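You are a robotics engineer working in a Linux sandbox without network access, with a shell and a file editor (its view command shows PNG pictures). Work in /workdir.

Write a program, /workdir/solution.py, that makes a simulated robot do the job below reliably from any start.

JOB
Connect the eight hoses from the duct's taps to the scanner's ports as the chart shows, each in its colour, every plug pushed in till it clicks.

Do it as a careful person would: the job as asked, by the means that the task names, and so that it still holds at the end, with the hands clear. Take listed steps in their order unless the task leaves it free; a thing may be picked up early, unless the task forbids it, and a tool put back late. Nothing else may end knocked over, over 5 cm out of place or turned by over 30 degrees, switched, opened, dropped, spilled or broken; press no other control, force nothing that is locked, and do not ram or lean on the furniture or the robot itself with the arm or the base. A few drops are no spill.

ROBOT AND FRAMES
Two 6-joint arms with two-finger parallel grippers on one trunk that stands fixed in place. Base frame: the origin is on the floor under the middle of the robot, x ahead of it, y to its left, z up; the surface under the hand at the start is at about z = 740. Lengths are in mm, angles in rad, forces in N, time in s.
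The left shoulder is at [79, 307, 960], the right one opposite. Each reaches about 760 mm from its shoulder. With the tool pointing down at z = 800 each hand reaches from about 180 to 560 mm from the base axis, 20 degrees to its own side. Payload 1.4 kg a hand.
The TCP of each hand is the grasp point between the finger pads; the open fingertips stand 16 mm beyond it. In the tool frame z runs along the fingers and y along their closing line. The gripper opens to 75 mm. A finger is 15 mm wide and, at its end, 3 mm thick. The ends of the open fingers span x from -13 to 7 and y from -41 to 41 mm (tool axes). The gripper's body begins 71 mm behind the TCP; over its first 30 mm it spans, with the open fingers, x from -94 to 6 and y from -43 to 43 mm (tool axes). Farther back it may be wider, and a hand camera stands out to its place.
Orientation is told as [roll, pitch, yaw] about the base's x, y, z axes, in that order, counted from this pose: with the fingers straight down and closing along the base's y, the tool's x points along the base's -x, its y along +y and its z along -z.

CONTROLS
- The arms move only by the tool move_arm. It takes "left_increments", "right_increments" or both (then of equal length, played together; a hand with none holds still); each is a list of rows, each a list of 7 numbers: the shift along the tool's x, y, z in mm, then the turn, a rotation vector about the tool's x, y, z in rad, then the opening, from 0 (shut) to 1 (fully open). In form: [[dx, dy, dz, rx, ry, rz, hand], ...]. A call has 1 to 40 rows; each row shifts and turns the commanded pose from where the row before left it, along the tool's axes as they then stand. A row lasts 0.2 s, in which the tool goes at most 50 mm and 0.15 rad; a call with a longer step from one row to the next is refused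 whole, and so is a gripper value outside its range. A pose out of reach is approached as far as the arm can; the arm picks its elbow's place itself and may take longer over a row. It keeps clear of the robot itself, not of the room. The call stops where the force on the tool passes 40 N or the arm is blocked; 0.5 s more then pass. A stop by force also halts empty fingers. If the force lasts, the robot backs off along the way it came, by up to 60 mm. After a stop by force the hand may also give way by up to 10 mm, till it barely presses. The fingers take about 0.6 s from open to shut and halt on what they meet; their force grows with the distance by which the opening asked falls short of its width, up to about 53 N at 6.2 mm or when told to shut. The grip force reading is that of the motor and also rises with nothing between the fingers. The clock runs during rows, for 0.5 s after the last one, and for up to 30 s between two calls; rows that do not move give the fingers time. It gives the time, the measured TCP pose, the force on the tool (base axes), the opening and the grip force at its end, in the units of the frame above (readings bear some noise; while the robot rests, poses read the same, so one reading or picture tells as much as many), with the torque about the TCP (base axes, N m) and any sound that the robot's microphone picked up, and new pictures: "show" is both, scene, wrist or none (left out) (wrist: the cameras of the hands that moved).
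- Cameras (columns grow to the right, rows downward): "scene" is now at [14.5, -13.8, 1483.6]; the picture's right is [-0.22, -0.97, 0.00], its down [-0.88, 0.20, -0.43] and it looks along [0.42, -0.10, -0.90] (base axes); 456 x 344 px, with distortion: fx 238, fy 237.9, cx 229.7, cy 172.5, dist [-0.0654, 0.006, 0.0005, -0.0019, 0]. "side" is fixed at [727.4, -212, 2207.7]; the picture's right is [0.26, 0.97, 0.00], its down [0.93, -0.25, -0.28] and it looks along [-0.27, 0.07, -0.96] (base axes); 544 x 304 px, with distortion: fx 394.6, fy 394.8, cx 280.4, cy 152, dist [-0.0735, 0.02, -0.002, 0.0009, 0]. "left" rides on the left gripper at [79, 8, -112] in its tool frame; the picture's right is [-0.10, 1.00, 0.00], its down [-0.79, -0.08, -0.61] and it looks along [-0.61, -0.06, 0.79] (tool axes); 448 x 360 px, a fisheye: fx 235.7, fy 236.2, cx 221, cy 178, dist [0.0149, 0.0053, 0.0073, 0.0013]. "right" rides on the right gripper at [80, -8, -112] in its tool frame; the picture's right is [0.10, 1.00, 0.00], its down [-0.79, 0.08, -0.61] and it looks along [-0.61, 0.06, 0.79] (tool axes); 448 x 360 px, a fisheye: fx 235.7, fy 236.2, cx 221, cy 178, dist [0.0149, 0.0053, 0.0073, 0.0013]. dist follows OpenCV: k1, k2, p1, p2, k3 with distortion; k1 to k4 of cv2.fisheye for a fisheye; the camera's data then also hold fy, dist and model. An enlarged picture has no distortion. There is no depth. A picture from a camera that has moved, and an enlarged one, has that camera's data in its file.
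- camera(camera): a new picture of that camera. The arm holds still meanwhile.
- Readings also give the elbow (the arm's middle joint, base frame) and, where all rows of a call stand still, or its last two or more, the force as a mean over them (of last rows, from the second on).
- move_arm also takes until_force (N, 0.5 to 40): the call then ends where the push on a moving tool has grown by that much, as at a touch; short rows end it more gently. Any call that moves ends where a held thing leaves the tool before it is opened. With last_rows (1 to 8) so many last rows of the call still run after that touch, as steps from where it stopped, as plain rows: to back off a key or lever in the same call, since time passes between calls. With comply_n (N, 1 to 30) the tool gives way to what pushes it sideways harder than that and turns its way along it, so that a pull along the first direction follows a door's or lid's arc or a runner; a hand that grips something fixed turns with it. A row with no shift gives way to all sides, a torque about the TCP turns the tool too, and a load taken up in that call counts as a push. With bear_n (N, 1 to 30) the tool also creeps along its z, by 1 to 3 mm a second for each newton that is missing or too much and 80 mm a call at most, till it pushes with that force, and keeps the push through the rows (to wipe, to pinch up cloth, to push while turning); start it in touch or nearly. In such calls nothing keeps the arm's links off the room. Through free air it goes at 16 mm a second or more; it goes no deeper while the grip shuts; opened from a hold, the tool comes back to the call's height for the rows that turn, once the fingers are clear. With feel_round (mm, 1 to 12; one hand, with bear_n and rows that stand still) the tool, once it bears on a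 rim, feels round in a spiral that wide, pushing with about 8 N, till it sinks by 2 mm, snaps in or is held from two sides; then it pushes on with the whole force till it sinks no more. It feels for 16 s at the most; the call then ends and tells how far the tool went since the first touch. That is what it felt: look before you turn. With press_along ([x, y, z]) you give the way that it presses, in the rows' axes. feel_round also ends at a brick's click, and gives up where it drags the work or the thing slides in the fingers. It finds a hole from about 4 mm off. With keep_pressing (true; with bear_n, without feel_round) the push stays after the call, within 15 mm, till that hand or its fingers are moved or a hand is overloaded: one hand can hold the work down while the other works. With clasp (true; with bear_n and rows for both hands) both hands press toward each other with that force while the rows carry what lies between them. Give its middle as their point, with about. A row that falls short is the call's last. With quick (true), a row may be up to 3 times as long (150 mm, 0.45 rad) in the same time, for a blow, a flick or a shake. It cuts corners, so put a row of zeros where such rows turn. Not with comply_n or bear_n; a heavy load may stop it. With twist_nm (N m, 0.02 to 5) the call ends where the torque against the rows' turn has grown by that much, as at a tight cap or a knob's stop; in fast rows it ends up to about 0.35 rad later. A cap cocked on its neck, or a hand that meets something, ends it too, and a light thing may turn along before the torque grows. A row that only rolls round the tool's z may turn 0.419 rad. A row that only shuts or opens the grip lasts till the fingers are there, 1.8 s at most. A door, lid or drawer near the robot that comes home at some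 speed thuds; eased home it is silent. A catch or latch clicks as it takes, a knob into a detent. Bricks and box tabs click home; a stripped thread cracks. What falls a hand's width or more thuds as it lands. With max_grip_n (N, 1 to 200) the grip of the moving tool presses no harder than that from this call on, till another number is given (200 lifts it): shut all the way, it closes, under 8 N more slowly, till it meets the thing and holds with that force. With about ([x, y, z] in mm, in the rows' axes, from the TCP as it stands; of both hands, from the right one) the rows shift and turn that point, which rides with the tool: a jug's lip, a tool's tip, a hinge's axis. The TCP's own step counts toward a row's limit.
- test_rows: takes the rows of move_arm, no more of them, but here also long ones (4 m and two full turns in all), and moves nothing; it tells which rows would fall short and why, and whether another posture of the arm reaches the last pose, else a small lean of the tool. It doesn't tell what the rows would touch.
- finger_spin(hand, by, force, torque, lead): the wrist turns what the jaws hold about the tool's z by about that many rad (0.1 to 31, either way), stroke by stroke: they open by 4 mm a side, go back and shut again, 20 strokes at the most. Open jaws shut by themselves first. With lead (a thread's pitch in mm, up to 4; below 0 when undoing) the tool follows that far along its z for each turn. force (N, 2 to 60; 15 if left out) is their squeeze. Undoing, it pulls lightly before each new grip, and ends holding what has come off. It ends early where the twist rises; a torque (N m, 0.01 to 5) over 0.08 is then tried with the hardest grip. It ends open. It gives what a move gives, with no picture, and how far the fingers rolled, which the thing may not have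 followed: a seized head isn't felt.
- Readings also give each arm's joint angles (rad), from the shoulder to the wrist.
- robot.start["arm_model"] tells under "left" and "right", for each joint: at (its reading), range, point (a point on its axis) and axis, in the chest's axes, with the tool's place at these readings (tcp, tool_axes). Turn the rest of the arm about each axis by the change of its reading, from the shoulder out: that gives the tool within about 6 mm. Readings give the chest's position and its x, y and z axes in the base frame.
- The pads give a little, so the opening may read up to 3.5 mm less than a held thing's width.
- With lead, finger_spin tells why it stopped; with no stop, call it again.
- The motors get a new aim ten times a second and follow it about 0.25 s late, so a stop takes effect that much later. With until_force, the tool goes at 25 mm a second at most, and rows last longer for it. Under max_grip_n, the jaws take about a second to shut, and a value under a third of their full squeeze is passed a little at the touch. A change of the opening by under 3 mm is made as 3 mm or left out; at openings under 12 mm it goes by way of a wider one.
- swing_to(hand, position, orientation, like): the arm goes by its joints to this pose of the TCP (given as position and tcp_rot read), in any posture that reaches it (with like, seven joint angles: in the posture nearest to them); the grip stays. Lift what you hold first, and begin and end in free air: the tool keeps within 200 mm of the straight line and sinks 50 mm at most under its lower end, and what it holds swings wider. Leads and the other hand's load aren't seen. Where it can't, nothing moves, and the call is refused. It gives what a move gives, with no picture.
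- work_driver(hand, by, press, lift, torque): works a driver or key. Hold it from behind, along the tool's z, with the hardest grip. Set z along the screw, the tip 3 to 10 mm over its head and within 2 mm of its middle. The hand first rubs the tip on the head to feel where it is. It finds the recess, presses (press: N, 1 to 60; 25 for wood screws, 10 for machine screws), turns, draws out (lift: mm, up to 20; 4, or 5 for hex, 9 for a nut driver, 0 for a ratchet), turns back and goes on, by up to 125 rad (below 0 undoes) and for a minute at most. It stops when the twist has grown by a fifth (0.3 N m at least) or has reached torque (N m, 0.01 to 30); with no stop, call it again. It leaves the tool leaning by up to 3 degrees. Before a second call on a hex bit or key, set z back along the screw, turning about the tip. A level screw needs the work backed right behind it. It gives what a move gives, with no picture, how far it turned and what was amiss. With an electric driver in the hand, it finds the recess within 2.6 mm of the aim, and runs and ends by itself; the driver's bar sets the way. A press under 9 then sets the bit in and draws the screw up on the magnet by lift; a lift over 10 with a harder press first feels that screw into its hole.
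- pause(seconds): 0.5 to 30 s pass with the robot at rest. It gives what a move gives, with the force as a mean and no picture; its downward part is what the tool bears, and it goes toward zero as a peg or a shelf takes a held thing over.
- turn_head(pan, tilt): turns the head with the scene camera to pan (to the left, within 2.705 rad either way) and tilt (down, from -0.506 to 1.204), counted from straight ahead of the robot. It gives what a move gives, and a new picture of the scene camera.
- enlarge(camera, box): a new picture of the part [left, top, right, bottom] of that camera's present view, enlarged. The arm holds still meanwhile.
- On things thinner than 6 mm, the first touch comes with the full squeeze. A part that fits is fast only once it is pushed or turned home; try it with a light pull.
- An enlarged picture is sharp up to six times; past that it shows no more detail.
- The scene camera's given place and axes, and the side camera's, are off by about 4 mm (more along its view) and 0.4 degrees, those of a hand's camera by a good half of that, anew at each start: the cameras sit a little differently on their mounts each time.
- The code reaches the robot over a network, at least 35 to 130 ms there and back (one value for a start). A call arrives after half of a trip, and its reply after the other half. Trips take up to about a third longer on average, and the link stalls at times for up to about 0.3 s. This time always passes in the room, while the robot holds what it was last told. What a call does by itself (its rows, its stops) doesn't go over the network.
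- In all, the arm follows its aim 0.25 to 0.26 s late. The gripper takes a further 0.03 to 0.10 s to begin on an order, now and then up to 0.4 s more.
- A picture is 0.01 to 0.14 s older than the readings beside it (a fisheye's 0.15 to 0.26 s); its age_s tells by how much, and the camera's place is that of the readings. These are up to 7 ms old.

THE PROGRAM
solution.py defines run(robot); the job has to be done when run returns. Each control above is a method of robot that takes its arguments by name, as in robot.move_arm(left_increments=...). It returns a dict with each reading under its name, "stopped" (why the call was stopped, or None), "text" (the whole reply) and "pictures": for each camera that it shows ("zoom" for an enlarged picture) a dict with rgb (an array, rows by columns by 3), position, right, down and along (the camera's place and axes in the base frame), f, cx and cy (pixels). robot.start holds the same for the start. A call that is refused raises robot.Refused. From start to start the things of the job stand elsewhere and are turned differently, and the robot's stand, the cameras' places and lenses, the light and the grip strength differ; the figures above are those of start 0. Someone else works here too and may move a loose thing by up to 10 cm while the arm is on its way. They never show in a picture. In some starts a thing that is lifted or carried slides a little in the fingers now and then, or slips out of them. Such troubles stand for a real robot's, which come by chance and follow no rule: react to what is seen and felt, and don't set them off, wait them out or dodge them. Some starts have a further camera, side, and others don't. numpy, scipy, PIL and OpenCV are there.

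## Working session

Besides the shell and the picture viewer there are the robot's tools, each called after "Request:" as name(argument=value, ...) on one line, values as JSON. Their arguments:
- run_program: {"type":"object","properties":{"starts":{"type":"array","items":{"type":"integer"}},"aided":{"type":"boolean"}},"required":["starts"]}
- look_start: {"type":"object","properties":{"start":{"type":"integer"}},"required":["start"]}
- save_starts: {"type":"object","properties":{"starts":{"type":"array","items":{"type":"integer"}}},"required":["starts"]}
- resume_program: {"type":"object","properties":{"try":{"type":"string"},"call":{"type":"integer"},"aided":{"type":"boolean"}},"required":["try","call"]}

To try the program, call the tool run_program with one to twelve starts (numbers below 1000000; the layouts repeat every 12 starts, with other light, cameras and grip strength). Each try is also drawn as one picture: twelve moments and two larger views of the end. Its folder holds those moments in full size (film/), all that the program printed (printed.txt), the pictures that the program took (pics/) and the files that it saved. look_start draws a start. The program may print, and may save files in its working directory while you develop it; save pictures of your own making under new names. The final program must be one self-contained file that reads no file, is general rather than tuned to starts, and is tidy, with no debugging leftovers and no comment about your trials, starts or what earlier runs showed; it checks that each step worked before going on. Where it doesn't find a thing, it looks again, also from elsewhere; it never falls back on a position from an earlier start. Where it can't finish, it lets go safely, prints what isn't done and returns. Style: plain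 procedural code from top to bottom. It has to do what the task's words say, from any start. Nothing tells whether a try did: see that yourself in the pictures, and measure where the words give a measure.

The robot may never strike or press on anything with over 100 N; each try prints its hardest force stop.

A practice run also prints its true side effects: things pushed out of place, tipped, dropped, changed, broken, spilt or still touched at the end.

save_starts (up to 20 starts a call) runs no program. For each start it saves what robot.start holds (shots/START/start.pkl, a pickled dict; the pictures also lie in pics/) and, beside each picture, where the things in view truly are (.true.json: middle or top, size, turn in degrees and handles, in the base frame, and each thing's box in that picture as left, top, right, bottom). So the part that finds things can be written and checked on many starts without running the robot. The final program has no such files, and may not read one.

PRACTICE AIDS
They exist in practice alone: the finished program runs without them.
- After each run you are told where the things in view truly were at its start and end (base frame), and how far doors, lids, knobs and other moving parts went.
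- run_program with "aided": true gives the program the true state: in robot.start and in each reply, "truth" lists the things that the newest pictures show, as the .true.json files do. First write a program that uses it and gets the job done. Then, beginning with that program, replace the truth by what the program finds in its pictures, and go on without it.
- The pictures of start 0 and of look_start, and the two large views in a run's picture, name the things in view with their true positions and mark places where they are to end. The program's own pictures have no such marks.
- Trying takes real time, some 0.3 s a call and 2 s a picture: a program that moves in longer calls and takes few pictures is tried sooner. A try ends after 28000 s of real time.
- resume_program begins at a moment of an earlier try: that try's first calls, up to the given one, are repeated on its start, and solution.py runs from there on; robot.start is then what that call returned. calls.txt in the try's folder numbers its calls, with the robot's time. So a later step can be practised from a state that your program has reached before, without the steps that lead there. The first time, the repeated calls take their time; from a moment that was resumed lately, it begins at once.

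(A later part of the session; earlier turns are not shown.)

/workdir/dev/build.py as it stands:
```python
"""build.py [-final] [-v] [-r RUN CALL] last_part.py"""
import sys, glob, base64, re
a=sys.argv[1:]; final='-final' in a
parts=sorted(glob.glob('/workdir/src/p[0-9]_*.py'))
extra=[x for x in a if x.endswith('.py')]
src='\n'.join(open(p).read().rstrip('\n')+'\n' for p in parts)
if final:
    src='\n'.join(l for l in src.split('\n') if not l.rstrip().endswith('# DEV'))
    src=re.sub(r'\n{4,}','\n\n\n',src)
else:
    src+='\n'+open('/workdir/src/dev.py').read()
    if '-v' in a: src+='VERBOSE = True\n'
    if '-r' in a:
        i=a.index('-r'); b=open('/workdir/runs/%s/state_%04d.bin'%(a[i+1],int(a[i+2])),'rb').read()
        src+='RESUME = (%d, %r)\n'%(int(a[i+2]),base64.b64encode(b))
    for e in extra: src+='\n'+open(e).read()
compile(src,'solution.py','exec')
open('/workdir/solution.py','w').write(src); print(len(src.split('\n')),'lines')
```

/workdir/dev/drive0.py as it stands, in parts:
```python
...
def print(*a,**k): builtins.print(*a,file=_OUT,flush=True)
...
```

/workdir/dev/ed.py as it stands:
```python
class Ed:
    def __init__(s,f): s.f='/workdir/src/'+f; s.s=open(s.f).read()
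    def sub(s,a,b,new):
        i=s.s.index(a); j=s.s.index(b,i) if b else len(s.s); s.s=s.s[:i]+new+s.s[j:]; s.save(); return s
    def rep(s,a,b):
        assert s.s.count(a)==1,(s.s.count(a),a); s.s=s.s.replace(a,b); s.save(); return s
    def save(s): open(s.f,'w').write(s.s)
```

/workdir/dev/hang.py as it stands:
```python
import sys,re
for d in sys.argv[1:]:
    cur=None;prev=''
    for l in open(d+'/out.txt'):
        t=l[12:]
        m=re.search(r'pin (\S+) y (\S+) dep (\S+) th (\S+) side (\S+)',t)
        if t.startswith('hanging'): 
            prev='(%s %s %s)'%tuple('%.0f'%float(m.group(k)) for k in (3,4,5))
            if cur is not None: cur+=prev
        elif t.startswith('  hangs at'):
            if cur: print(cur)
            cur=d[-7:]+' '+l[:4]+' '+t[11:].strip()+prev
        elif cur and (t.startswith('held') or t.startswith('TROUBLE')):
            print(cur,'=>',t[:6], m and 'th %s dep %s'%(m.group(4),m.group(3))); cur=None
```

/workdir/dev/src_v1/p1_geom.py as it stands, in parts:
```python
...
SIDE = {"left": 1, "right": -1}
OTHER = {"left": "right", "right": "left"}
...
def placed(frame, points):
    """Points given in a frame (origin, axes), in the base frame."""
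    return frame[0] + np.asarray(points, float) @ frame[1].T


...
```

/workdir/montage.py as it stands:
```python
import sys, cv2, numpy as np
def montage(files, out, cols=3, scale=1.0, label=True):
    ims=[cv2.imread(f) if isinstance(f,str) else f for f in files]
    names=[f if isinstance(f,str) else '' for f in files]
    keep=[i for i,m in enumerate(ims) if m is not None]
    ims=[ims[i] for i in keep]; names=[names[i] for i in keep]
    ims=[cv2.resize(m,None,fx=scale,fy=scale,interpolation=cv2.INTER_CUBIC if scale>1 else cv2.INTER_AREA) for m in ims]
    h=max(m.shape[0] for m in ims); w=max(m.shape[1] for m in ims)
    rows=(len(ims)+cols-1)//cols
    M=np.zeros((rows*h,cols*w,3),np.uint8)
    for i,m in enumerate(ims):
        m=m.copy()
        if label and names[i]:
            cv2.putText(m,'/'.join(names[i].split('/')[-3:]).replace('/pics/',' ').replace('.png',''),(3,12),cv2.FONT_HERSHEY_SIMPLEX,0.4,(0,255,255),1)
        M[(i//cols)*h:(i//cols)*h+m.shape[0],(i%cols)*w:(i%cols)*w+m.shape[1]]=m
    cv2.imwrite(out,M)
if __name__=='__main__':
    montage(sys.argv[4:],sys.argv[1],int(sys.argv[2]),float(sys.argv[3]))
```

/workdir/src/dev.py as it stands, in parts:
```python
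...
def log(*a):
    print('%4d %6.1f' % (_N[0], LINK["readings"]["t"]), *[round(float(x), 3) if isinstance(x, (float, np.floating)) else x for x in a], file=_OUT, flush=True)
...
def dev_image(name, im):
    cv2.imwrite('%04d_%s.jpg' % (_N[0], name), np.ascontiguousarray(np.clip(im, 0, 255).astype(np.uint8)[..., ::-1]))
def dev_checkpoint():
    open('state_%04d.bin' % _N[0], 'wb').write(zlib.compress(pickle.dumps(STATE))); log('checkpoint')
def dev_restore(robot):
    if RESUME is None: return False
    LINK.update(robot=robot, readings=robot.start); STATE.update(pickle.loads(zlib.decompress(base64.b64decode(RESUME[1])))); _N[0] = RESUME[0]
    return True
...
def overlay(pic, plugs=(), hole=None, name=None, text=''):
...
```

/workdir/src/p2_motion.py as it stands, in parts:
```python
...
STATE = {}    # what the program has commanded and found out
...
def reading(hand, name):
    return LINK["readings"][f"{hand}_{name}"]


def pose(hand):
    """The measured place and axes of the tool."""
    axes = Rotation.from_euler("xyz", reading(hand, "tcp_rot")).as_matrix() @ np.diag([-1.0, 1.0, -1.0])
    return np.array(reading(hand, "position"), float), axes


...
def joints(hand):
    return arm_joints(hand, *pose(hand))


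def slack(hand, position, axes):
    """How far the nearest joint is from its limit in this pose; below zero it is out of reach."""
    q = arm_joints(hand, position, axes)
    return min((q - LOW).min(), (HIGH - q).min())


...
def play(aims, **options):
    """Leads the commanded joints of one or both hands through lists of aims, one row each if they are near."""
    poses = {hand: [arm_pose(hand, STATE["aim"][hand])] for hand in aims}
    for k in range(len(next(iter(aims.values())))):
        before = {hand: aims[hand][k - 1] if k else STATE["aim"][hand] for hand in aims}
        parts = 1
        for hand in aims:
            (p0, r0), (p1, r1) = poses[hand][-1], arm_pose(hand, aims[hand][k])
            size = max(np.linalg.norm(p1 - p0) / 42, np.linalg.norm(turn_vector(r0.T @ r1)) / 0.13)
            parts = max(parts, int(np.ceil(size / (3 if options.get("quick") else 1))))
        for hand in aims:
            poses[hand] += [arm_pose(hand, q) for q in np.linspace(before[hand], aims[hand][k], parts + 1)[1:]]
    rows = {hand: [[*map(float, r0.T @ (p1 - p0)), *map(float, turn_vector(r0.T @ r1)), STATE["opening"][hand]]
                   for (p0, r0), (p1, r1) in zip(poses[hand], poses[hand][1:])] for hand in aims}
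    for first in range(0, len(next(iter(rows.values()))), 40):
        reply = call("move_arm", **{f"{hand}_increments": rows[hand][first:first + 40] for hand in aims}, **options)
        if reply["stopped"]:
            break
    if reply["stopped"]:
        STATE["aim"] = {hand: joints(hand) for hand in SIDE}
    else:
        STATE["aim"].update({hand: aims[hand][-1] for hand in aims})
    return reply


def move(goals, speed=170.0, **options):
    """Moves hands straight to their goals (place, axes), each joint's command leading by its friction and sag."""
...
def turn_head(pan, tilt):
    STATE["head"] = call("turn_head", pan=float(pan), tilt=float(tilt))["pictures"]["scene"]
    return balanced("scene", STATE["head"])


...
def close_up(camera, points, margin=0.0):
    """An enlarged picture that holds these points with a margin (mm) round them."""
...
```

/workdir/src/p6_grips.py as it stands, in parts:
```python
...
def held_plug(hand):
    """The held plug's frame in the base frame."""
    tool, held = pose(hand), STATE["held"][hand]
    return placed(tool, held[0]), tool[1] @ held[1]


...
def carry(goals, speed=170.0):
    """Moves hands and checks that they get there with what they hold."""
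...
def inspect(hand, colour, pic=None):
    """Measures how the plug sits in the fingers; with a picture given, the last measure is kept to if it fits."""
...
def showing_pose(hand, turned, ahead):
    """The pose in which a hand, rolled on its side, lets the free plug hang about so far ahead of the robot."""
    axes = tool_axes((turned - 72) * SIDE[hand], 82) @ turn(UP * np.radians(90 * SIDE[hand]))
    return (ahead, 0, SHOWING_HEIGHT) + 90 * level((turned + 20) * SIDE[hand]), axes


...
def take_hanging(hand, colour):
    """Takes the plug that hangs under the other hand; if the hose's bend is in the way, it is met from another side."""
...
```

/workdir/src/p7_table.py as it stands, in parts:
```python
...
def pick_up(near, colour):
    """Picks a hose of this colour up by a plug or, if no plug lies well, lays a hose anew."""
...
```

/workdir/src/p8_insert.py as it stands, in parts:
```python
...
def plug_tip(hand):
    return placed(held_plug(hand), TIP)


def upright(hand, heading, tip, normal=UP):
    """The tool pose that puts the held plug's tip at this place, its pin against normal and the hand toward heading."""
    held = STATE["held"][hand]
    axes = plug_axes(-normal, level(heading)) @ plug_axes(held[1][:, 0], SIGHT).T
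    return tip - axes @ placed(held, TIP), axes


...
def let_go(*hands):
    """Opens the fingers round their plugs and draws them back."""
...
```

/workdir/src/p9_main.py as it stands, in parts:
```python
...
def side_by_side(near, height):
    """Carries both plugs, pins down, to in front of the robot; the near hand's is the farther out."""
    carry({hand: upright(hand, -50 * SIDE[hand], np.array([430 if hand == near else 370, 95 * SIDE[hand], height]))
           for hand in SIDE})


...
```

```bash
cd /workdir; python3 dev/sum.py runs/040_start*; python3 dev/hang.py runs/040_start*; tail -12 runs/040_start8/out.txt | cut -c1-200
```

```text
## runs/040_start16
13 lr: Slllh Hhhh f0.82/0.38h Hhh !58[a place is out of reach] (66 thud)
66 rb: Slllh Hhhh f1.2/0.43h Hhh Hhhhhhhhhh Hhhhhhhhhh Hhhhhhhhh !187[the hanging plug does not come between the fingers] (196 thud)
196 lr: Slllh Hhhhh f0.54/0.27h Hhh Hhhhh Hhh Hhhhhhhhh !287[the hanging plug does not come between the fingers] (295 thud)
295 rb: Slllh Hhhhh f0.37/0.38h Hhh Hhhhhhhhhh Hhhhhhhhhh Hhhhhhhhh !420[the hanging plug does not come between the fingers] (428 thud)
## runs/040_start8
13 lr: Slllh Hhhh f0.43/0.16h Hhhhh Hhhhh Hhhh H
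start16   34 [-21. -15.  -9.] -15 90(135 57 11)(78 64 13)(35 54 0)(11 55 -0) => held r th 54.1 dep 11.3
start16   51 [15. -3. 52.] -15 90(153 46 -25)(81 51 -26)(70 64 6) => TROUBL None
start16   89 [ 17. -11.  41.] -15 90(160 49 11)(84 54 9)(37 55 0)(14 54 0) => held l th 53.0 dep 18.5
start16  106 [-14.  39. -11.] -15 90(191 44 5)(57 41 18)(119 60 -13)
start16  112 [-19. -29. -10.] 80 30(119 60 -13)(60 83 -10)(42 64 2)(20 64 -2)(18 65 -2)(19 68 -2)(18 69 -2)(18 70 -2)(18 69 -2)(157 58 29)
start16  138 [-28.  10. -11.] 0 68(157 58 29)(79 57 29)(35 61 4)(13 61 4)(13 61 5)(12 61 4)(14 61 5)(13 61 4)(13 61 6)(134 63 22)
start16  164 [-32.  -6. -15.] 45 50(134 63 22)(81 66 21)(28 79 2)(13 63 3)(15 62 3)(15 64 3)(15 64 2)(14 66 2)(14 67 2) => TROUBL None
start16  219 [27.  3. 16.] -15 90(154 54 -10)(79 57 -8)(34 54 -1)(15 54 -0)(9 56 1) => held r th 55.7 dep 9.8
start16  239 [-36.  -1.  21.] -15 90(154 52 -16)(69 38 -32)(133 61 19)
start16  245 [-8. 24.  3.] 80 30(133 61 19)(68 67 19)(41 57 2)(40 56 -0)(143 62 -26)
start16  255 [-40.  11.  21.] 0 68(143 62 -26)(85 70 -23)(141 56 1)
start16  264 [-22.  14.  15.] 45 50(141 56 1)(71 81 -0)(53 57 -1)(26 56 0)(24 57 1)(26 59 1)(28 60 1)(26 62 1)(27 62 1) => TROUBL None
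start16  318 [ 19. -11.  41.] -15 90(163 51 11)(82 56 10)(34 54 -1)(16 53 0)(8 57 -0) => held l th 57.1 dep 8.7
start16  338 [-32.   9.  -0.] -15 90(165 46 20)(67 39 21)(122 62 -6)
start16  344 [-14. -36.  -6.] 80 30(122 62 -6)(65 78 -5)(42 58 -0)(34 47 8)(6 64 -4)(23 55 -0)(20 56 4)(2 63 -0)(11 58 2)(143 51 17)
start16  371 [-36.   2.  -4.] 0 68(143 51 17)(72 47 32)(39 57 -7)(13 55 0)(12 54 1)(12 54 0)(13 54 0)(13 54 0)(13 54 0)(113 59 19)
start16  397 [-36. -25.  -7.] 45 50(113 59 19)(74 74 18)(37 56 0)(15 54 -0)(10 57 1)(11 56 -0)(12 56 -0)(12 56 0)(11 56 0) => TROUBL None
_start8   34 [-17. -16. -23.] -15 90(135 62 14)(78 68 14)(33 54 -1)(9 54 0) => held r th 54.4 dep 8.6
_start8   51 [ -7. -26.  53.] -15 90(177 41 -24)(67 49 -22)(50 64 5)(52 51 14)(132 40 25)
_start8   62 [-30. -12.  58.] 80 30(132 40 25)(67 64 19)(57 63 14)(50 65 16)(189 72 -13)
_start8   72 [-18. -24.  61.] 0 68(189 72 -13)(93 81 -11)(98 88 -10)(161 97 -2)
  72  120.6 hanging l [ 382.  -24. 1066.] pin -47.7 y 11.3 dep 188.8 th 71.7 side -12.8 roll 2 mis 0.10 q 0.00 w 74.9
  72  120.6   hangs at [-18. -24.  61.] 0 68
  73  124.0   move l [ 356.   41. 1075.] err [-38.3  12.5 -21.9] [-20.7   1.9  -3.2] sag [-30  30 -30  30  30 -30] F [-0.4, -0.3, -1.1]
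  74  124.0 hanging l [ 382.  -23. 1063.] pin 15.2 y 37.2 dep 92.6 th 80.7 side -10.7 roll 2 mis 0.09 q 0.87 w 74.9
  75  128.1   move l [ 374.   10. 1076.] err [-41.2  14.2 -10.2] [-21.    0.9  -3.7] sag [-30  30 -30  30  30 -30] F [-1.9, 0.5, -1.1]
  77  128.1 hanging l [ 403.  -61. 1062.] pin 1.2 y 50.5 dep 97.9 th 88.3 side -10.1 roll -5 mis 0.19 q 0.00 w 41.9
  78  131.1   move l [ 312.  101. 1066.] err [-32.7   5.7 -32.5] [-21.8  -0.3  -3. ] sag [-30  30 -30  30  30 -30] F [-0.5, -0.9, 0.8]
  79  131.1   !! move_arm ['left hand out of reach, approached as far as the arm can: row 1 (row 1: joint 4 at its end (1 is at the shoulder); short by 21.0 mm and 0.105 rad)']
  79  132.3   move r [ 448.  -82. 1280.] err [38.9 50.1 -0.2] [-0.2  0.  44.1] sag [ 30 -30  30 -30 -30 -30] F [0.0, 0.4, 0.3]
  79  132.3   move l [ 313.  116. 1015.] err [-26.2 -12.5  14.8] [-44.4  13.1 -32. ] sag [-30 -30 -30  30  30 -30] F [0.4, -0.2, 0.5]
  81  136.9 hanging l [ 394.  -41. 1065.] pin 18.9 y 86.3 dep 160.6 th 96.6 side -1.9 roll 20 mis 0.17 q 0.00 w 74.9
  81  136.9   hangs at [-16. -41.  60.] 45 50
```

```bash
cd /workdir && awk '$1>=44 && $1<=72' runs/040_start8/out.txt | cut -c1-230; echo; awk '$1>=45 && $1<=58' runs/040_start16/out.txt | cut -c1-230; echo;  awk '$1>=100 && $1<=150' runs/040_start16/out.txt | cut -c1-200; python3 montage.py tmp/m.png 4 0.7 runs/040_start16/*_scene.jpg runs/040_start16/{0051,0054,0120,0148}_hanging.jpg
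```

```text
  44   66.3 held l [ 431.   97. 1047.] pin 7.0 y 0.0 dep 12.2 th 54.8 side -0.1 roll -2 mis 0.10 q 0.88 w 15.0
  45   66.3 held r [ 369.  -95. 1047.] pin 7.7 y 0.3 dep 8.2 th 54.6 side -0.3 roll -20 mis 0.05 q 0.88 w 14.1
  45   66.3 faults [np.float64(0.43), np.float64(0.16)]
  51   82.5 hanging l [ 338.  -26. 1058.] pin -43.5 y -9.4 dep 177.2 th 41.0 side -23.9 roll -29 mis 0.06 q 0.00 w 74.9
  51   82.5   hangs at [ -7. -26.  53.] -15 90
  53   85.0 hanging l [ 338.  -23. 1058.] pin 11.1 y 1.9 dep 66.6 th 49.4 side -22.2 roll -26 mis 0.04 q 0.90 w 74.9
  55   88.4 hanging l [ 354.  -37. 1055.] pin 6.6 y 15.1 dep 49.7 th 63.9 side 4.7 roll 5 mis 0.03 q 0.90 w 41.9
  58   91.3 hanging l [ 335.  -77. 1063.] pin 3.3 y -18.4 dep 52.4 th 51.3 side 13.5 roll 20 mis 0.05 q 0.00 w 41.9
  62  101.9 hanging l [ 400.  -12. 1063.] pin -48.0 y -22.3 dep 132.2 th 39.7 side 24.6 roll 8 mis 0.10 q 0.00 w 74.9
  62  101.9   hangs at [-30. -12.  58.] 80 30
  64  104.4 hanging l [ 399.   -4. 1057.] pin 12.6 y 6.1 dep 66.8 th 63.8 side 19.1 roll 4 mis 0.07 q 0.91 w 74.9
  65  104.4   !! move_arm ['left hand out of reach, approached as far as the arm can: row 2 (row 2: the arm would meet the other arm; short by 4.0 mm and 0.052 rad)']
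  65  106.4   move l [ 368.    8. 1071.] err [-24.   12.2  -1.2] [-17.2   1.7  -1.4] sag [-30  30 -30  30  30 -30] F [-1.3, 1.8, -1.2]
  66  106.4 hanging l [ 394.   -6. 1057.] pin 10.3 y 1.4 dep 57.3 th 63.4 side 14.5 roll 3 mis 0.05 q 0.88 w 41.9
  67  106.4   !! move_arm ['left hand out of reach, approached as far as the arm can: row 7 (row 7: the arm would meet the other arm; short by 4.0 mm and 0.035 rad)']
  67  109.2   move l [ 385.   -4. 1067.] err [-43.   12.3   0.2] [-19.7   1.2  -4.1] sag [-30  30 -30  30  30 -30] F [-0.4, 1.5, -1.0]
  68  109.2 hanging l [ 393.   -5. 1057.] pin 8.4 y 15.7 dep 50.5 th 65.2 side 16.1 roll 5 mis 0.06 q 0.89 w 41.9
  69  112.1   move l [ 274.   51. 1067.] err [-36.6  17.3 -14.7] [-20.1   0.6  -3.3] sag [-30  30 -30  30  30 -30] F [1.0, 0.0, 0.2]
  70  116.1   move l [ 343.  140. 1015.] err [-35.3 -16.5 -53.6] [-21.    1.7  -3.5] sag [-30  30 -30  30  30 -30] F [-1.9, -1.0, -0.6]
  72  120.6 hanging l [ 382.  -24. 1066.] pin -47.7 y 11.3 dep 188.8 th 71.7 side -12.8 roll 2 mis 0.10 q 0.00 w 74.9
  72  120.6   hangs at [-18. -24.  61.] 0 68

  45   68.0 held r [ 372.  -96. 1043.] pin 8.6 y 0.3 dep 11.8 th 54.3 side 0.2 roll 27 mis 0.07 q 0.93 w 13.0
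  45   68.0 faults [np.float64(0.82), np.float64(0.38)]
  51   84.6 hanging l [ 360.   -3. 1057.] pin -42.0 y 15.1 dep 153.2 th 45.6 side -25.2 roll -22 mis 0.04 q 0.00 w 74.9
  51   84.6   hangs at [15. -3. 52.] -15 90
  53   87.0 hanging l [ 351.  -14. 1054.] pin 14.4 y -10.8 dep 81.4 th 50.6 side -26.5 roll -12 mis 0.03 q 0.87 w 74.9
  55   90.5 hanging l [ 363.  -46. 1053.] pin 4.6 y 10.9 dep 69.6 th 63.5 side 6.4 roll 12 mis 0.08 q 0.89 w 41.8
  58   93.7 TROUBLE a place is out of reach

 100  179.3 held r [ 432.  -96. 1048.] pin 8.0 y -0.0 dep 12.2 th 55.7 side 0.4 roll -4 mis 0.07 q 0.91 w 14.8
 100  179.3 faults [np.float64(1.2), np.float64(0.43)]
 106  195.9 hanging r [331.  39. 994.] pin 22.1 y 13.3 dep 191.1 th 44.0 side 5.1 roll -24 mis 0.13 q 0.00 w 74.9
 106  195.9   hangs at [-14.  39. -11.] -15 90
 108  198.8 hanging r [322.  26. 995.] pin 8.0 y 9.6 dep 56.7 th 40.6 side 17.9 roll -4 mis 0.11 q 0.75 w 74.9
 112  209.8 hanging r [411. -29. 995.] pin 18.2 y -20.8 dep 119.4 th 60.5 side -12.9 roll -30 mis 0.12 q 0.00 w 74.9
 112  209.8   hangs at [-19. -29. -10.] 80 30
 114  211.9 hanging r [401. -36. 996.] pin 10.3 y -0.6 dep 60.4 th 82.8 side -9.8 roll -25 mis 0.10 q 0.62 w 74.9
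 115  211.9   !! move_arm ['right hand out of reach, approached as far as the arm can: row 6 (row 6: the arm would meet the other arm; short by 4.0 mm and 0.07 rad)']
 115  214.7   move r [ 376.  -46. 1019.] err [-10.6  -5.9  -5. ] [ 9.5 -7.7  1.1] sag [ -1  30 -30  30 -21 -10] F [-1.2, -1.2, -1.5]
 116  214.7 hanging r [401. -38. 997.] pin 6.5 y -3.5 dep 41.8 th 63.9 side 1.8 roll -25 mis 0.06 q 0.95 w 42.1
 117  217.9   move r [ 395.  -40. 1009.] err [-8.6 -7.6 -6.7] [ 7.6 -6.7  0.2] sag [  9  30 -30  30 -30 -10] F [-2.2, -0.9, -0.8]
 118  217.9 hanging r [402. -36. 997.] pin -0.4 y 2.4 dep 19.7 th 63.6 side -2.4 roll -28 mis 0.04 q 0.89 w 42.1
 120  222.9   move r [ 396.  -39. 1009.] err [-9.8 -5.5 -6.5] [ 7.  -6.9  0.4] sag [ 10  30 -30  30 -30 -10] F [-1.2, -2.1, -0.6]
 121  222.9 hanging r [400. -34. 996.] pin 1.0 y 1.8 dep 18.3 th 65.3 side -2.4 roll -27 mis 0.03 q 0.93 w 42.1
 123  227.9   move r [ 394.  -37. 1008.] err [-10.1  -5.1  -6.2] [ 6.9 -6.9  0.4] sag [ 10  30 -30  30 -30 -10] F [-0.6, -1.0, -1.1]
 124  227.9 hanging r [400. -35. 997.] pin 1.3 y -1.5 dep 18.7 th 67.7 side -2.1 roll -28 mis 0.03 q 0.92 w 42.1
 126  232.7   move r [ 393.  -38. 1008.] err [-8.3 -5.5 -6.3] [ 6.8 -6.7  0.3] sag [ 10  30 -30  30 -30 -10] F [-2.1, -0.7, -1.2]
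 127  232.7 hanging r [401. -36. 996.] pin 1.7 y -1.7 dep 18.5 th 68.8 side -2.2 roll -28 mis 0.04 q 0.92 w 42.1
 129  237.5   move r [ 394.  -39. 1008.] err [-8.4 -5.9 -6.8] [ 6.8 -6.9  0.2] sag [ 10  30 -30  30 -30  -8] F [-0.5, -1.1, -1.0]
 130  237.5 hanging r [402. -36. 997.] pin 1.1 y -0.3 dep 18.2 th 69.8 side -2.5 roll -27 mis 0.04 q 0.90 w 42.1
 132  242.7   move r [ 395.  -40. 1008.] err [-9.6 -4.7 -7.2] [ 6.8 -6.9  0.4] sag [ 10  30 -30  30 -30  -8] F [-0.2, -2.2, -0.6]
 133  242.7 hanging r [401. -35. 997.] pin 0.6 y 0.2 dep 18.4 th 69.4 side -2.3 roll -27 mis 0.04 q 0.91 w 42.1
 135  247.5   move r [ 316.  -84. 1001.] err [ -6.8  -6.5 -16.9] [ 7.3 -7.2  0.4] sag [ 13  30 -30  30 -30 -12] F [1.8, 0.7, 1.1]
 136  251.2   move r [ 343. -140. 1015.] err [ -5.2  -6.  -29.7] [ 7.2 -5.1  0.4] sag [ 30  30 -30  30 -30  -3] F [-1.9, 0.7, -1.5]
 138  255.8 hanging r [372.  10. 994.] pin 14.3 y 26.3 dep 157.1 th 58.3 side 29.1 roll -25 mis 0.05 q 0.00 w 74.9
 138  255.8   hangs at [-28.  10. -11.] 0 68
 139  258.4   move r [ 346.  -56. 1003.] err [-10.8   0.8 -15.7] [ 6.8 -6.2  1.7] sag [ 30  30 -30  30 -30   8] F [0.0, -0.6, -1.0]
 140  258.4 hanging r [372.  15. 992.] pin 7.6 y -10.3 dep 78.6 th 57.4 side 28.8 roll -24 mis 0.03 q 0.85 w 74.9
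 141  262.4   move r [361. -19. 998.] err [-11.6   3.7  -8.9] [ 6.7 -6.9  1.8] sag [ 28  30 -30  30 -30  30] F [-2.0, 0.5, -1.1]
 142  262.4 hanging r [373.  12. 994.] pin -2.5 y -11.9 dep 34.7 th 61.1 side 4.4 roll -27 mis 0.03 q 0.86 w 42.1
 143  265.6   move r [ 372.    0. 1000.] err [-11.4   3.7  -3.9] [ 6.9 -7.7  2.1] sag [ 24  30 -30  30 -30  30] F [-2.2, -0.6, -0.2]
 144  265.6 hanging r [371.  15. 995.] pin 1.7 y -7.4 dep 12.8 th 61.4 side 3.8 roll -25 mis 0.04 q 0.89 w 42.1
 146  270.7   move r [ 370.    3. 1001.] err [-9.7  1.5 -7.7] [ 6.6 -7.8  2.3] sag [ 24  30 -30  30 -30  30] F [-0.4, 0.4, -0.2]
 147  270.7 hanging r [372.  14. 995.] pin -0.9 y -6.9 dep 13.4 th 60.6 side 4.7 roll -25 mis 0.03 q 0.92 w 42.1
 149  275.6   move r [ 370.    2. 1001.] err [-8.5  2.  -5.9] [ 6.7 -7.5  1.8] sag [ 24  30 -30  30 -30  30] F [-1.9, -0.9, -1.8]
 150  275.6 hanging r [372.  14. 995.] pin 0.7 y -6.7 dep 12.1 th 61.1 side 4.4 roll -24 mis 0.03 q 0.92 w 42.1[ WARN:0@0.013] global loadsave.cpp:275 findDecoder imread_('runs/040_start16/0054_hanging.jpg'): can't open/read file: check file path/integrity
[ WARN:0@0.013] global loadsave.cpp:275 findDecoder imread_('runs/040_start16/0120_hanging.jpg'): can't open/read file: check file path/integrity
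[ WARN:0@0.013] global loadsave.cpp:275 findDecoder imread_('runs/040_start16/0148_hanging.jpg'): can't open/read file: check file path/integrity
```

View /workdir/tmp/m.png

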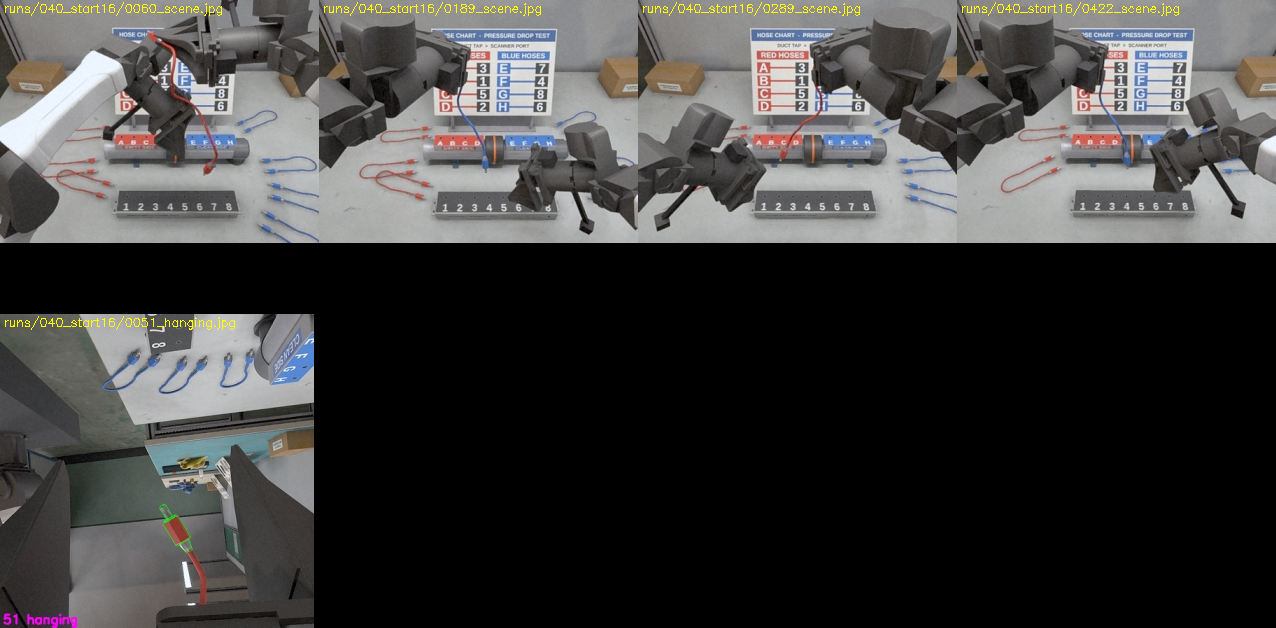

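```bash
cd /workdir && python3 - <<'EOF'
exec(open('/workdir/dev/ed.py').read())
e=Ed('p2_motion.py')
e.rep("""        if reply["stopped"]:
            break
    if reply["stopped"]:
        STATE["aim"] = {hand: joints(hand) for hand in SIDE}
    else:
        STATE["aim"].update({hand: aims[hand][-1] for hand in aims})
    return reply
""","""        if reply["stopped"]:
            STATE["aim"] = {hand: joints(hand) for hand in SIDE}
            return reply
        if "out of reach" in reply["text"]:
            STATE["aim"].update({hand: joints(hand) + STATE["sag"][hand] for hand in aims})
            return {**reply, "stopped": "out of reach"}
    STATE["aim"].update({hand: aims[hand][-1] for hand in aims})
    return reply
""")
EOF
cat > dev/e28.py <<'EOF'
def run(robot):
    dev_restore(robot)
    near,colour='left','red'
    pick_up(near,colour); take_hanging('right',colour); side_by_side(near,1020); dev_checkpoint()
    turn_head(0,0.75)
    worst='left'
    for k in range(2):
        keep=OTHER[worst]
        tool=showing_pose(keep,-5,370)
        carry({keep:tool, worst: upright(worst, -75 * SIDE[worst], np.array([380, 15 * SIDE[worst], 1020.]))})
        top=placed(held_plug(keep),(-35,0,0))
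        dev_image('scene',overlay(close_up('scene',np.array([400,0,1130.]),200)))
        for d in (290,310,325,340,355,370):
            tip=top+np.array([0,10*SIDE[worst],-d])
            sag=dict(STATE['sag'])
            r=move({worst:upright(worst,-75*SIDE[worst],tip)},60); STATE['sag']=sag
            log('pull',d,'dist',np.linalg.norm(held_plug(keep)[0]-held_plug(worst)[0]),'tip err',(plug_tip(worst)-tip).round(1),'keeper',(pose(keep)[0]-tool[0]).round(1),reading(worst,'force'),reading(keep,'force'))
            if r['stopped'] or np.linalg.norm(plug_tip(worst)-tip)>14: break
        dev_image('scene',overlay(close_up('scene',np.array([400,0,1130.]),200)))
        for h in SIDE: inspect(h,colour)
        let_go(worst)
        dev_image('scene',overlay(close_up('scene',np.array([400,0,1130.]),200)))
        take_hanging(worst,colour); side_by_side(near,1020)
        dev_image('scene',overlay(close_up('scene',np.array([400,0,1130.]),200)))
        worst=keep
EOF
python3 dev/build.py -r 040_start16 13 dev/e28.py
cat >> dev/o18.py <<'EOF'
print()
for z in (1280,1300,1320):
  for t,a in ((-15,345),(0,380),(45,410),(60,420)):
    p,ax=showing_pose('left',t,a); p[2]=z; print(z,t,round(slack('left',p,ax),2),end=' | ')
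  print()
EOF
python3 dev/o18.py | tail -3
```

```text
1726 lines
1280 -15 0.19 | 1280 0 0.32 | 1280 45 0.51 | 1280 60 0.58 | 
1300 -15 0.19 | 1300 0 0.32 | 1300 45 0.51 | 1300 60 0.58 | 
1320 -15 0.19 | 1320 0 0.32 | 1320 45 0.51 | 1320 60 0.58 | 
```

Request:
resume_program(try="040_start16", call=13, aided=true)

```text
start 16: the program ran to its end; ended at 198 s after 110 calls; force stops 0; side effects: red test hose a is still touched; red test hose b is still touched; picture: runs/041_start16/film.png
truly, at the start (base frame, mm): red test hose middle [457.0, 271.0, 745.0]; red hose plug middle [406.0, 182.0, 747.0], turned 162.0 degrees; red hose plug middle [446.0, 168.0, 747.0], turned 163.0 degrees; red test hose middle [298.0, 310.0, 744.0]; red hose plug middle [279.0, 209.0, 747.0], turned -179.0 degrees; red hose plug middle [321.0, 210.0, 747.0], turned -179.0 degrees; red test hose middle [499.0, 329.0, 744.0]; red hose plug middle [488.0, 227.0, 747.0], turned -174.0 degrees; red hose plug middle [532.0, 232.0, 747.0], turned -173.0 degrees; red test hose middle [646.0, 301.0, 744.0]; red hose plug middle [637.0, 199.0, 747.0], turned -173.0 degrees; red hose plug middle [679.0, 204.0, 747.0], turned -173.0 degrees; blue test hose middle [276.0, -393.0, 744.0]; blue hose plug middle [312.0, -297.0, 747.0], turned -32.0 degrees; blue hose plug middle [348.0, -319.0, 747.0], turned -32.0 degrees; blue test hose middle [389.0, -457.0, 744.0]
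truly, at the end (base frame, mm): red test hose middle [457.0, 271.0, 745.0]; red hose plug middle [406.0, 182.0, 747.0], turned 162.0 degrees; red hose plug middle [446.0, 168.0, 747.0], turned 163.0 degrees; red test hose middle [409.0, -3.0, 1081.0]; red hose plug middle [363.0, -96.0, 1041.0], turned 20.0 degrees; red hose plug middle [431.0, 100.0, 1040.0], turned 111.0 degrees; red test hose middle [499.0, 329.0, 744.0]; red hose plug middle [488.0, 227.0, 747.0], turned -174.0 degrees; red hose plug middle [532.0, 232.0, 747.0], turned -173.0 degrees; red test hose middle [646.0, 301.0, 744.0]; red hose plug middle [637.0, 199.0, 747.0], turned -173.0 degrees; red hose plug middle [679.0, 204.0, 747.0], turned -173.0 degrees; blue test hose middle [276.0, -393.0, 744.0]; blue hose plug middle [312.0, -297.0, 747.0], turned -32.0 degrees; blue hose plug middle [348.0, -319.0, 747.0], turned -32.0 degrees; blue test hose middle [389.0, -457.0, 744.0]
```

```bash
cd /workdir; awk '$1>=42' runs/041_start16/out.txt | cut -c1-200; python3 montage.py tmp/m.png 4 0.7 runs/041_start16/*_scene.jpg
```

```text
  43   63.7 hanging r [326. -11. 994.] pin 7.8 y 1.1 dep 11.9 th 54.5 side 0.1 roll -22 mis 0.03 q 0.86 w 42.1
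  45   65.8 held r [328. -10. 994.] pin 7.9 y 0.9 dep 11.2 th 54.2 side -0.0 roll 28 mis 0.05 q 0.84 w 13.0
  46   71.9 checkpoint
  50   80.3 pull 290 dist 262.148 tip err [1.6 1.3 1. ] keeper [ 2.1 -0.9 -5.4] [-2.7, 0.5, -0.8] [-1.2, -0.3, -2.2]
  51   81.7 pull 310 dist 277.896 tip err [ 2.7 -1.7  5.2] keeper [ 2.1 -1.  -5.3] [-0.1, 0.8, 0.8] [-1.6, -1.5, -2.0]
  52   83.1   move l [426.  -2. 983.] err [ 4.6 -1.6  8.3] [-0.8 -1.3 -0. ] sag [ 5  3  9  1 -5 -3] F [0.4, -0.1, 1.0]
  52   83.1 pull 325 dist 288.033 tip err [ 5.3 -2.1  8.5] keeper [ 1.8 -0.8 -6.5] [0.4, -0.1, 1.0] [-1.5, -0.8, -2.9]
  53   84.4   move l [426.  -2. 968.] err [ 6.7 -4.1 14.8] [-1.5 -2.  -0.3] sag [ 3  6 17  4 -1 -4] F [0.9, -0.3, 1.6]
  53   84.4 pull 340 dist 292.97 tip err [ 7.8 -5.  15.3] keeper [ 1.9 -0.9 -9.6] [0.9, -0.3, 1.6] [-1.7, -0.3, -4.2]
  55   84.4 held l [436. -19. 976.] pin 7.6 y -0.1 dep 13.5 th 55.8 side -0.3 roll 3 mis 0.06 q 0.92 w 14.8
  56   84.4 held r [ 461.  -12. 1267.] pin 6.9 y 1.8 dep 10.5 th 53.9 side -0.1 roll 29 mis 0.05 q 0.91 w 13.0
  62   97.4 hanging l [ 353.  -13. 1028.] pin -6.0 y 8.9 dep 161.8 th 50.7 side -27.3 roll -24 mis 0.15 q 0.00 w 74.9
  62   97.4   hangs at [  8. -13.  23.] -15 90
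  64   99.8 hanging l [ 362.   -3. 1020.] pin 15.6 y 7.4 dep 64.3 th 71.2 side -2.7 roll -29 mis 0.07 q 0.73 w 74.9
  66  103.0 hanging l [ 358.  -30. 1016.] pin 3.0 y -2.1 dep 61.6 th 54.9 side -0.1 roll 23 mis 0.06 q 0.87 w 42.1
  69  106.0 hanging l [ 368.  -95. 1026.] pin -19.9 y 7.5 dep 68.7 th 49.0 side 2.4 roll 29 mis 0.05 q 0.00 w 42.1
  73  116.7 hanging l [ 408.  -17. 1016.] pin -1.7 y -23.5 dep 142.6 th 50.3 side 9.1 roll 28 mis 0.05 q 0.00 w 74.9
  73  116.7   hangs at [-22. -17.  11.] 80 30
  75  119.2 hanging l [ 418.  -23. 1014.] pin 10.0 y -1.5 dep 82.7 th 40.1 side 7.6 roll 7 mis 0.05 q 0.94 w 74.9
  77  122.3 hanging l [ 414.  -20. 1014.] pin 6.4 y 0.1 dep 29.4 th 53.7 side 0.4 roll 7 mis 0.02 q 0.92 w 42.1
  79  124.7 hanging l [ 416.  -18. 1015.] pin 8.0 y 0.1 dep 12.7 th 54.1 side -0.3 roll 7 mis 0.05 q 0.89 w 42.1
  81  126.6 held l [ 416.  -18. 1015.] pin 7.1 y 0.1 dep 12.4 th 54.2 side -0.5 roll 10 mis 0.05 q 0.87 w 14.8
  86  139.0 pull 290 dist 262.758 tip err [ 1.6 -0.3  0.4] keeper [-0.1 -1.2  1.6] [-2.2, -0.9, -0.8] [-2.4, 1.0, -2.2]
  87  140.4 pull 310 dist 279.825 tip err [3.  2.  3.2] keeper [-0.1 -1.2  1.7] [0.3, -1.4, 0.1] [-1.6, 0.3, -1.8]
  88  141.8 pull 325 dist 293.399 tip err [3.2 0.8 4.7] keeper [-0.  -1.2  1.8] [-0.2, 1.0, 0.4] [-1.6, 0.4, -0.9]
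  89  143.2 pull 340 dist 305.113 tip err [4.  3.1 7.2] keeper [-0.1 -1.1  1.2] [1.6, 0.6, 1.3] [-1.2, 0.1, -1.4]
  90  144.5   move r [425.   1. 960.] err [ 7.7  4.2 12.4] [ 1.6 -2.4  0.2] sag [-5  9  1 20  3  7] F [0.3, 0.0, 2.6]
  90  144.5 pull 355 dist 310.445 tip err [ 9.   5.1 12.8] keeper [-0.1 -1.  -2.5] [0.3, 0.0, 2.6] [-0.4, 0.2, -3.0]
  92  144.5 held l [ 459.    8. 1276.] pin 7.4 y 0.3 dep 12.4 th 54.2 side -0.3 roll 9 mis 0.11 q 0.84 w 14.8
  93  144.5 held r [435.  15. 966.] pin 7.5 y 0.4 dep 10.3 th 53.1 side 0.4 roll 29 mis 0.05 q 0.90 w 13.0
  99  157.2 hanging r [ 353.  -10. 1012.] pin 5.5 y -7.9 dep 140.0 th 58.5 side -16.9 roll 11 mis 0.09 q 0.00 w 74.9
  99  157.2   hangs at [  8. -10.   7.] -15 90
 101  159.4 hanging r [ 382.   -6. 1006.] pin 15.5 y -30.9 dep 72.1 th 56.1 side -26.2 roll 22 mis 0.11 q 0.89 w 74.9
 103  163.0 hanging r [ 369.   -1. 1006.] pin 0.6 y 14.1 dep 40.2 th 56.7 side 2.2 roll 21 mis 0.04 q 0.89 w 42.1
 106  165.7 hanging r [ 364.   30. 1007.] pin 0.4 y 1.8 dep 42.3 th 53.8 side 4.6 roll 14 mis 0.04 q 0.00 w 42.1
 110  176.6 hanging r [ 439.   27. 1009.] pin -0.1 y 16.7 dep 174.1 th 46.5 side 26.5 roll -15 mis 0.09 q 0.00 w 74.9
 110  176.6   hangs at [ 9. 27.  4.] 80 30
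 112  180.2 hanging r [ 432.   15. 1012.] pin 8.3 y -3.5 dep 59.5 th 40.5 side 24.4 roll -7 mis 0.04 q 0.90 w 74.9
 114  183.8 hanging r [ 433.   16. 1013.] pin 8.9 y 1.1 dep 32.6 th 54.8 side 0.6 roll -1 mis 0.03 q 0.88 w 42.1
 116  186.5 hanging r [ 433.   16. 1014.] pin 5.4 y 0.3 dep 11.4 th 53.9 side 0.0 roll -2 mis 0.06 q 0.89 w 42.1
 119  190.8 hanging r [ 433.   16. 1014.] pin 6.8 y 1.3 dep 10.9 th 54.0 side -0.3 roll -1 mis 0.05 q 0.90 w 42.1
 121  192.8 held r [ 433.   15. 1014.] pin 6.8 y 0.2 dep 10.8 th 54.4 side 0.2 roll 1 mis 0.10 q 0.82 w 15.1
```

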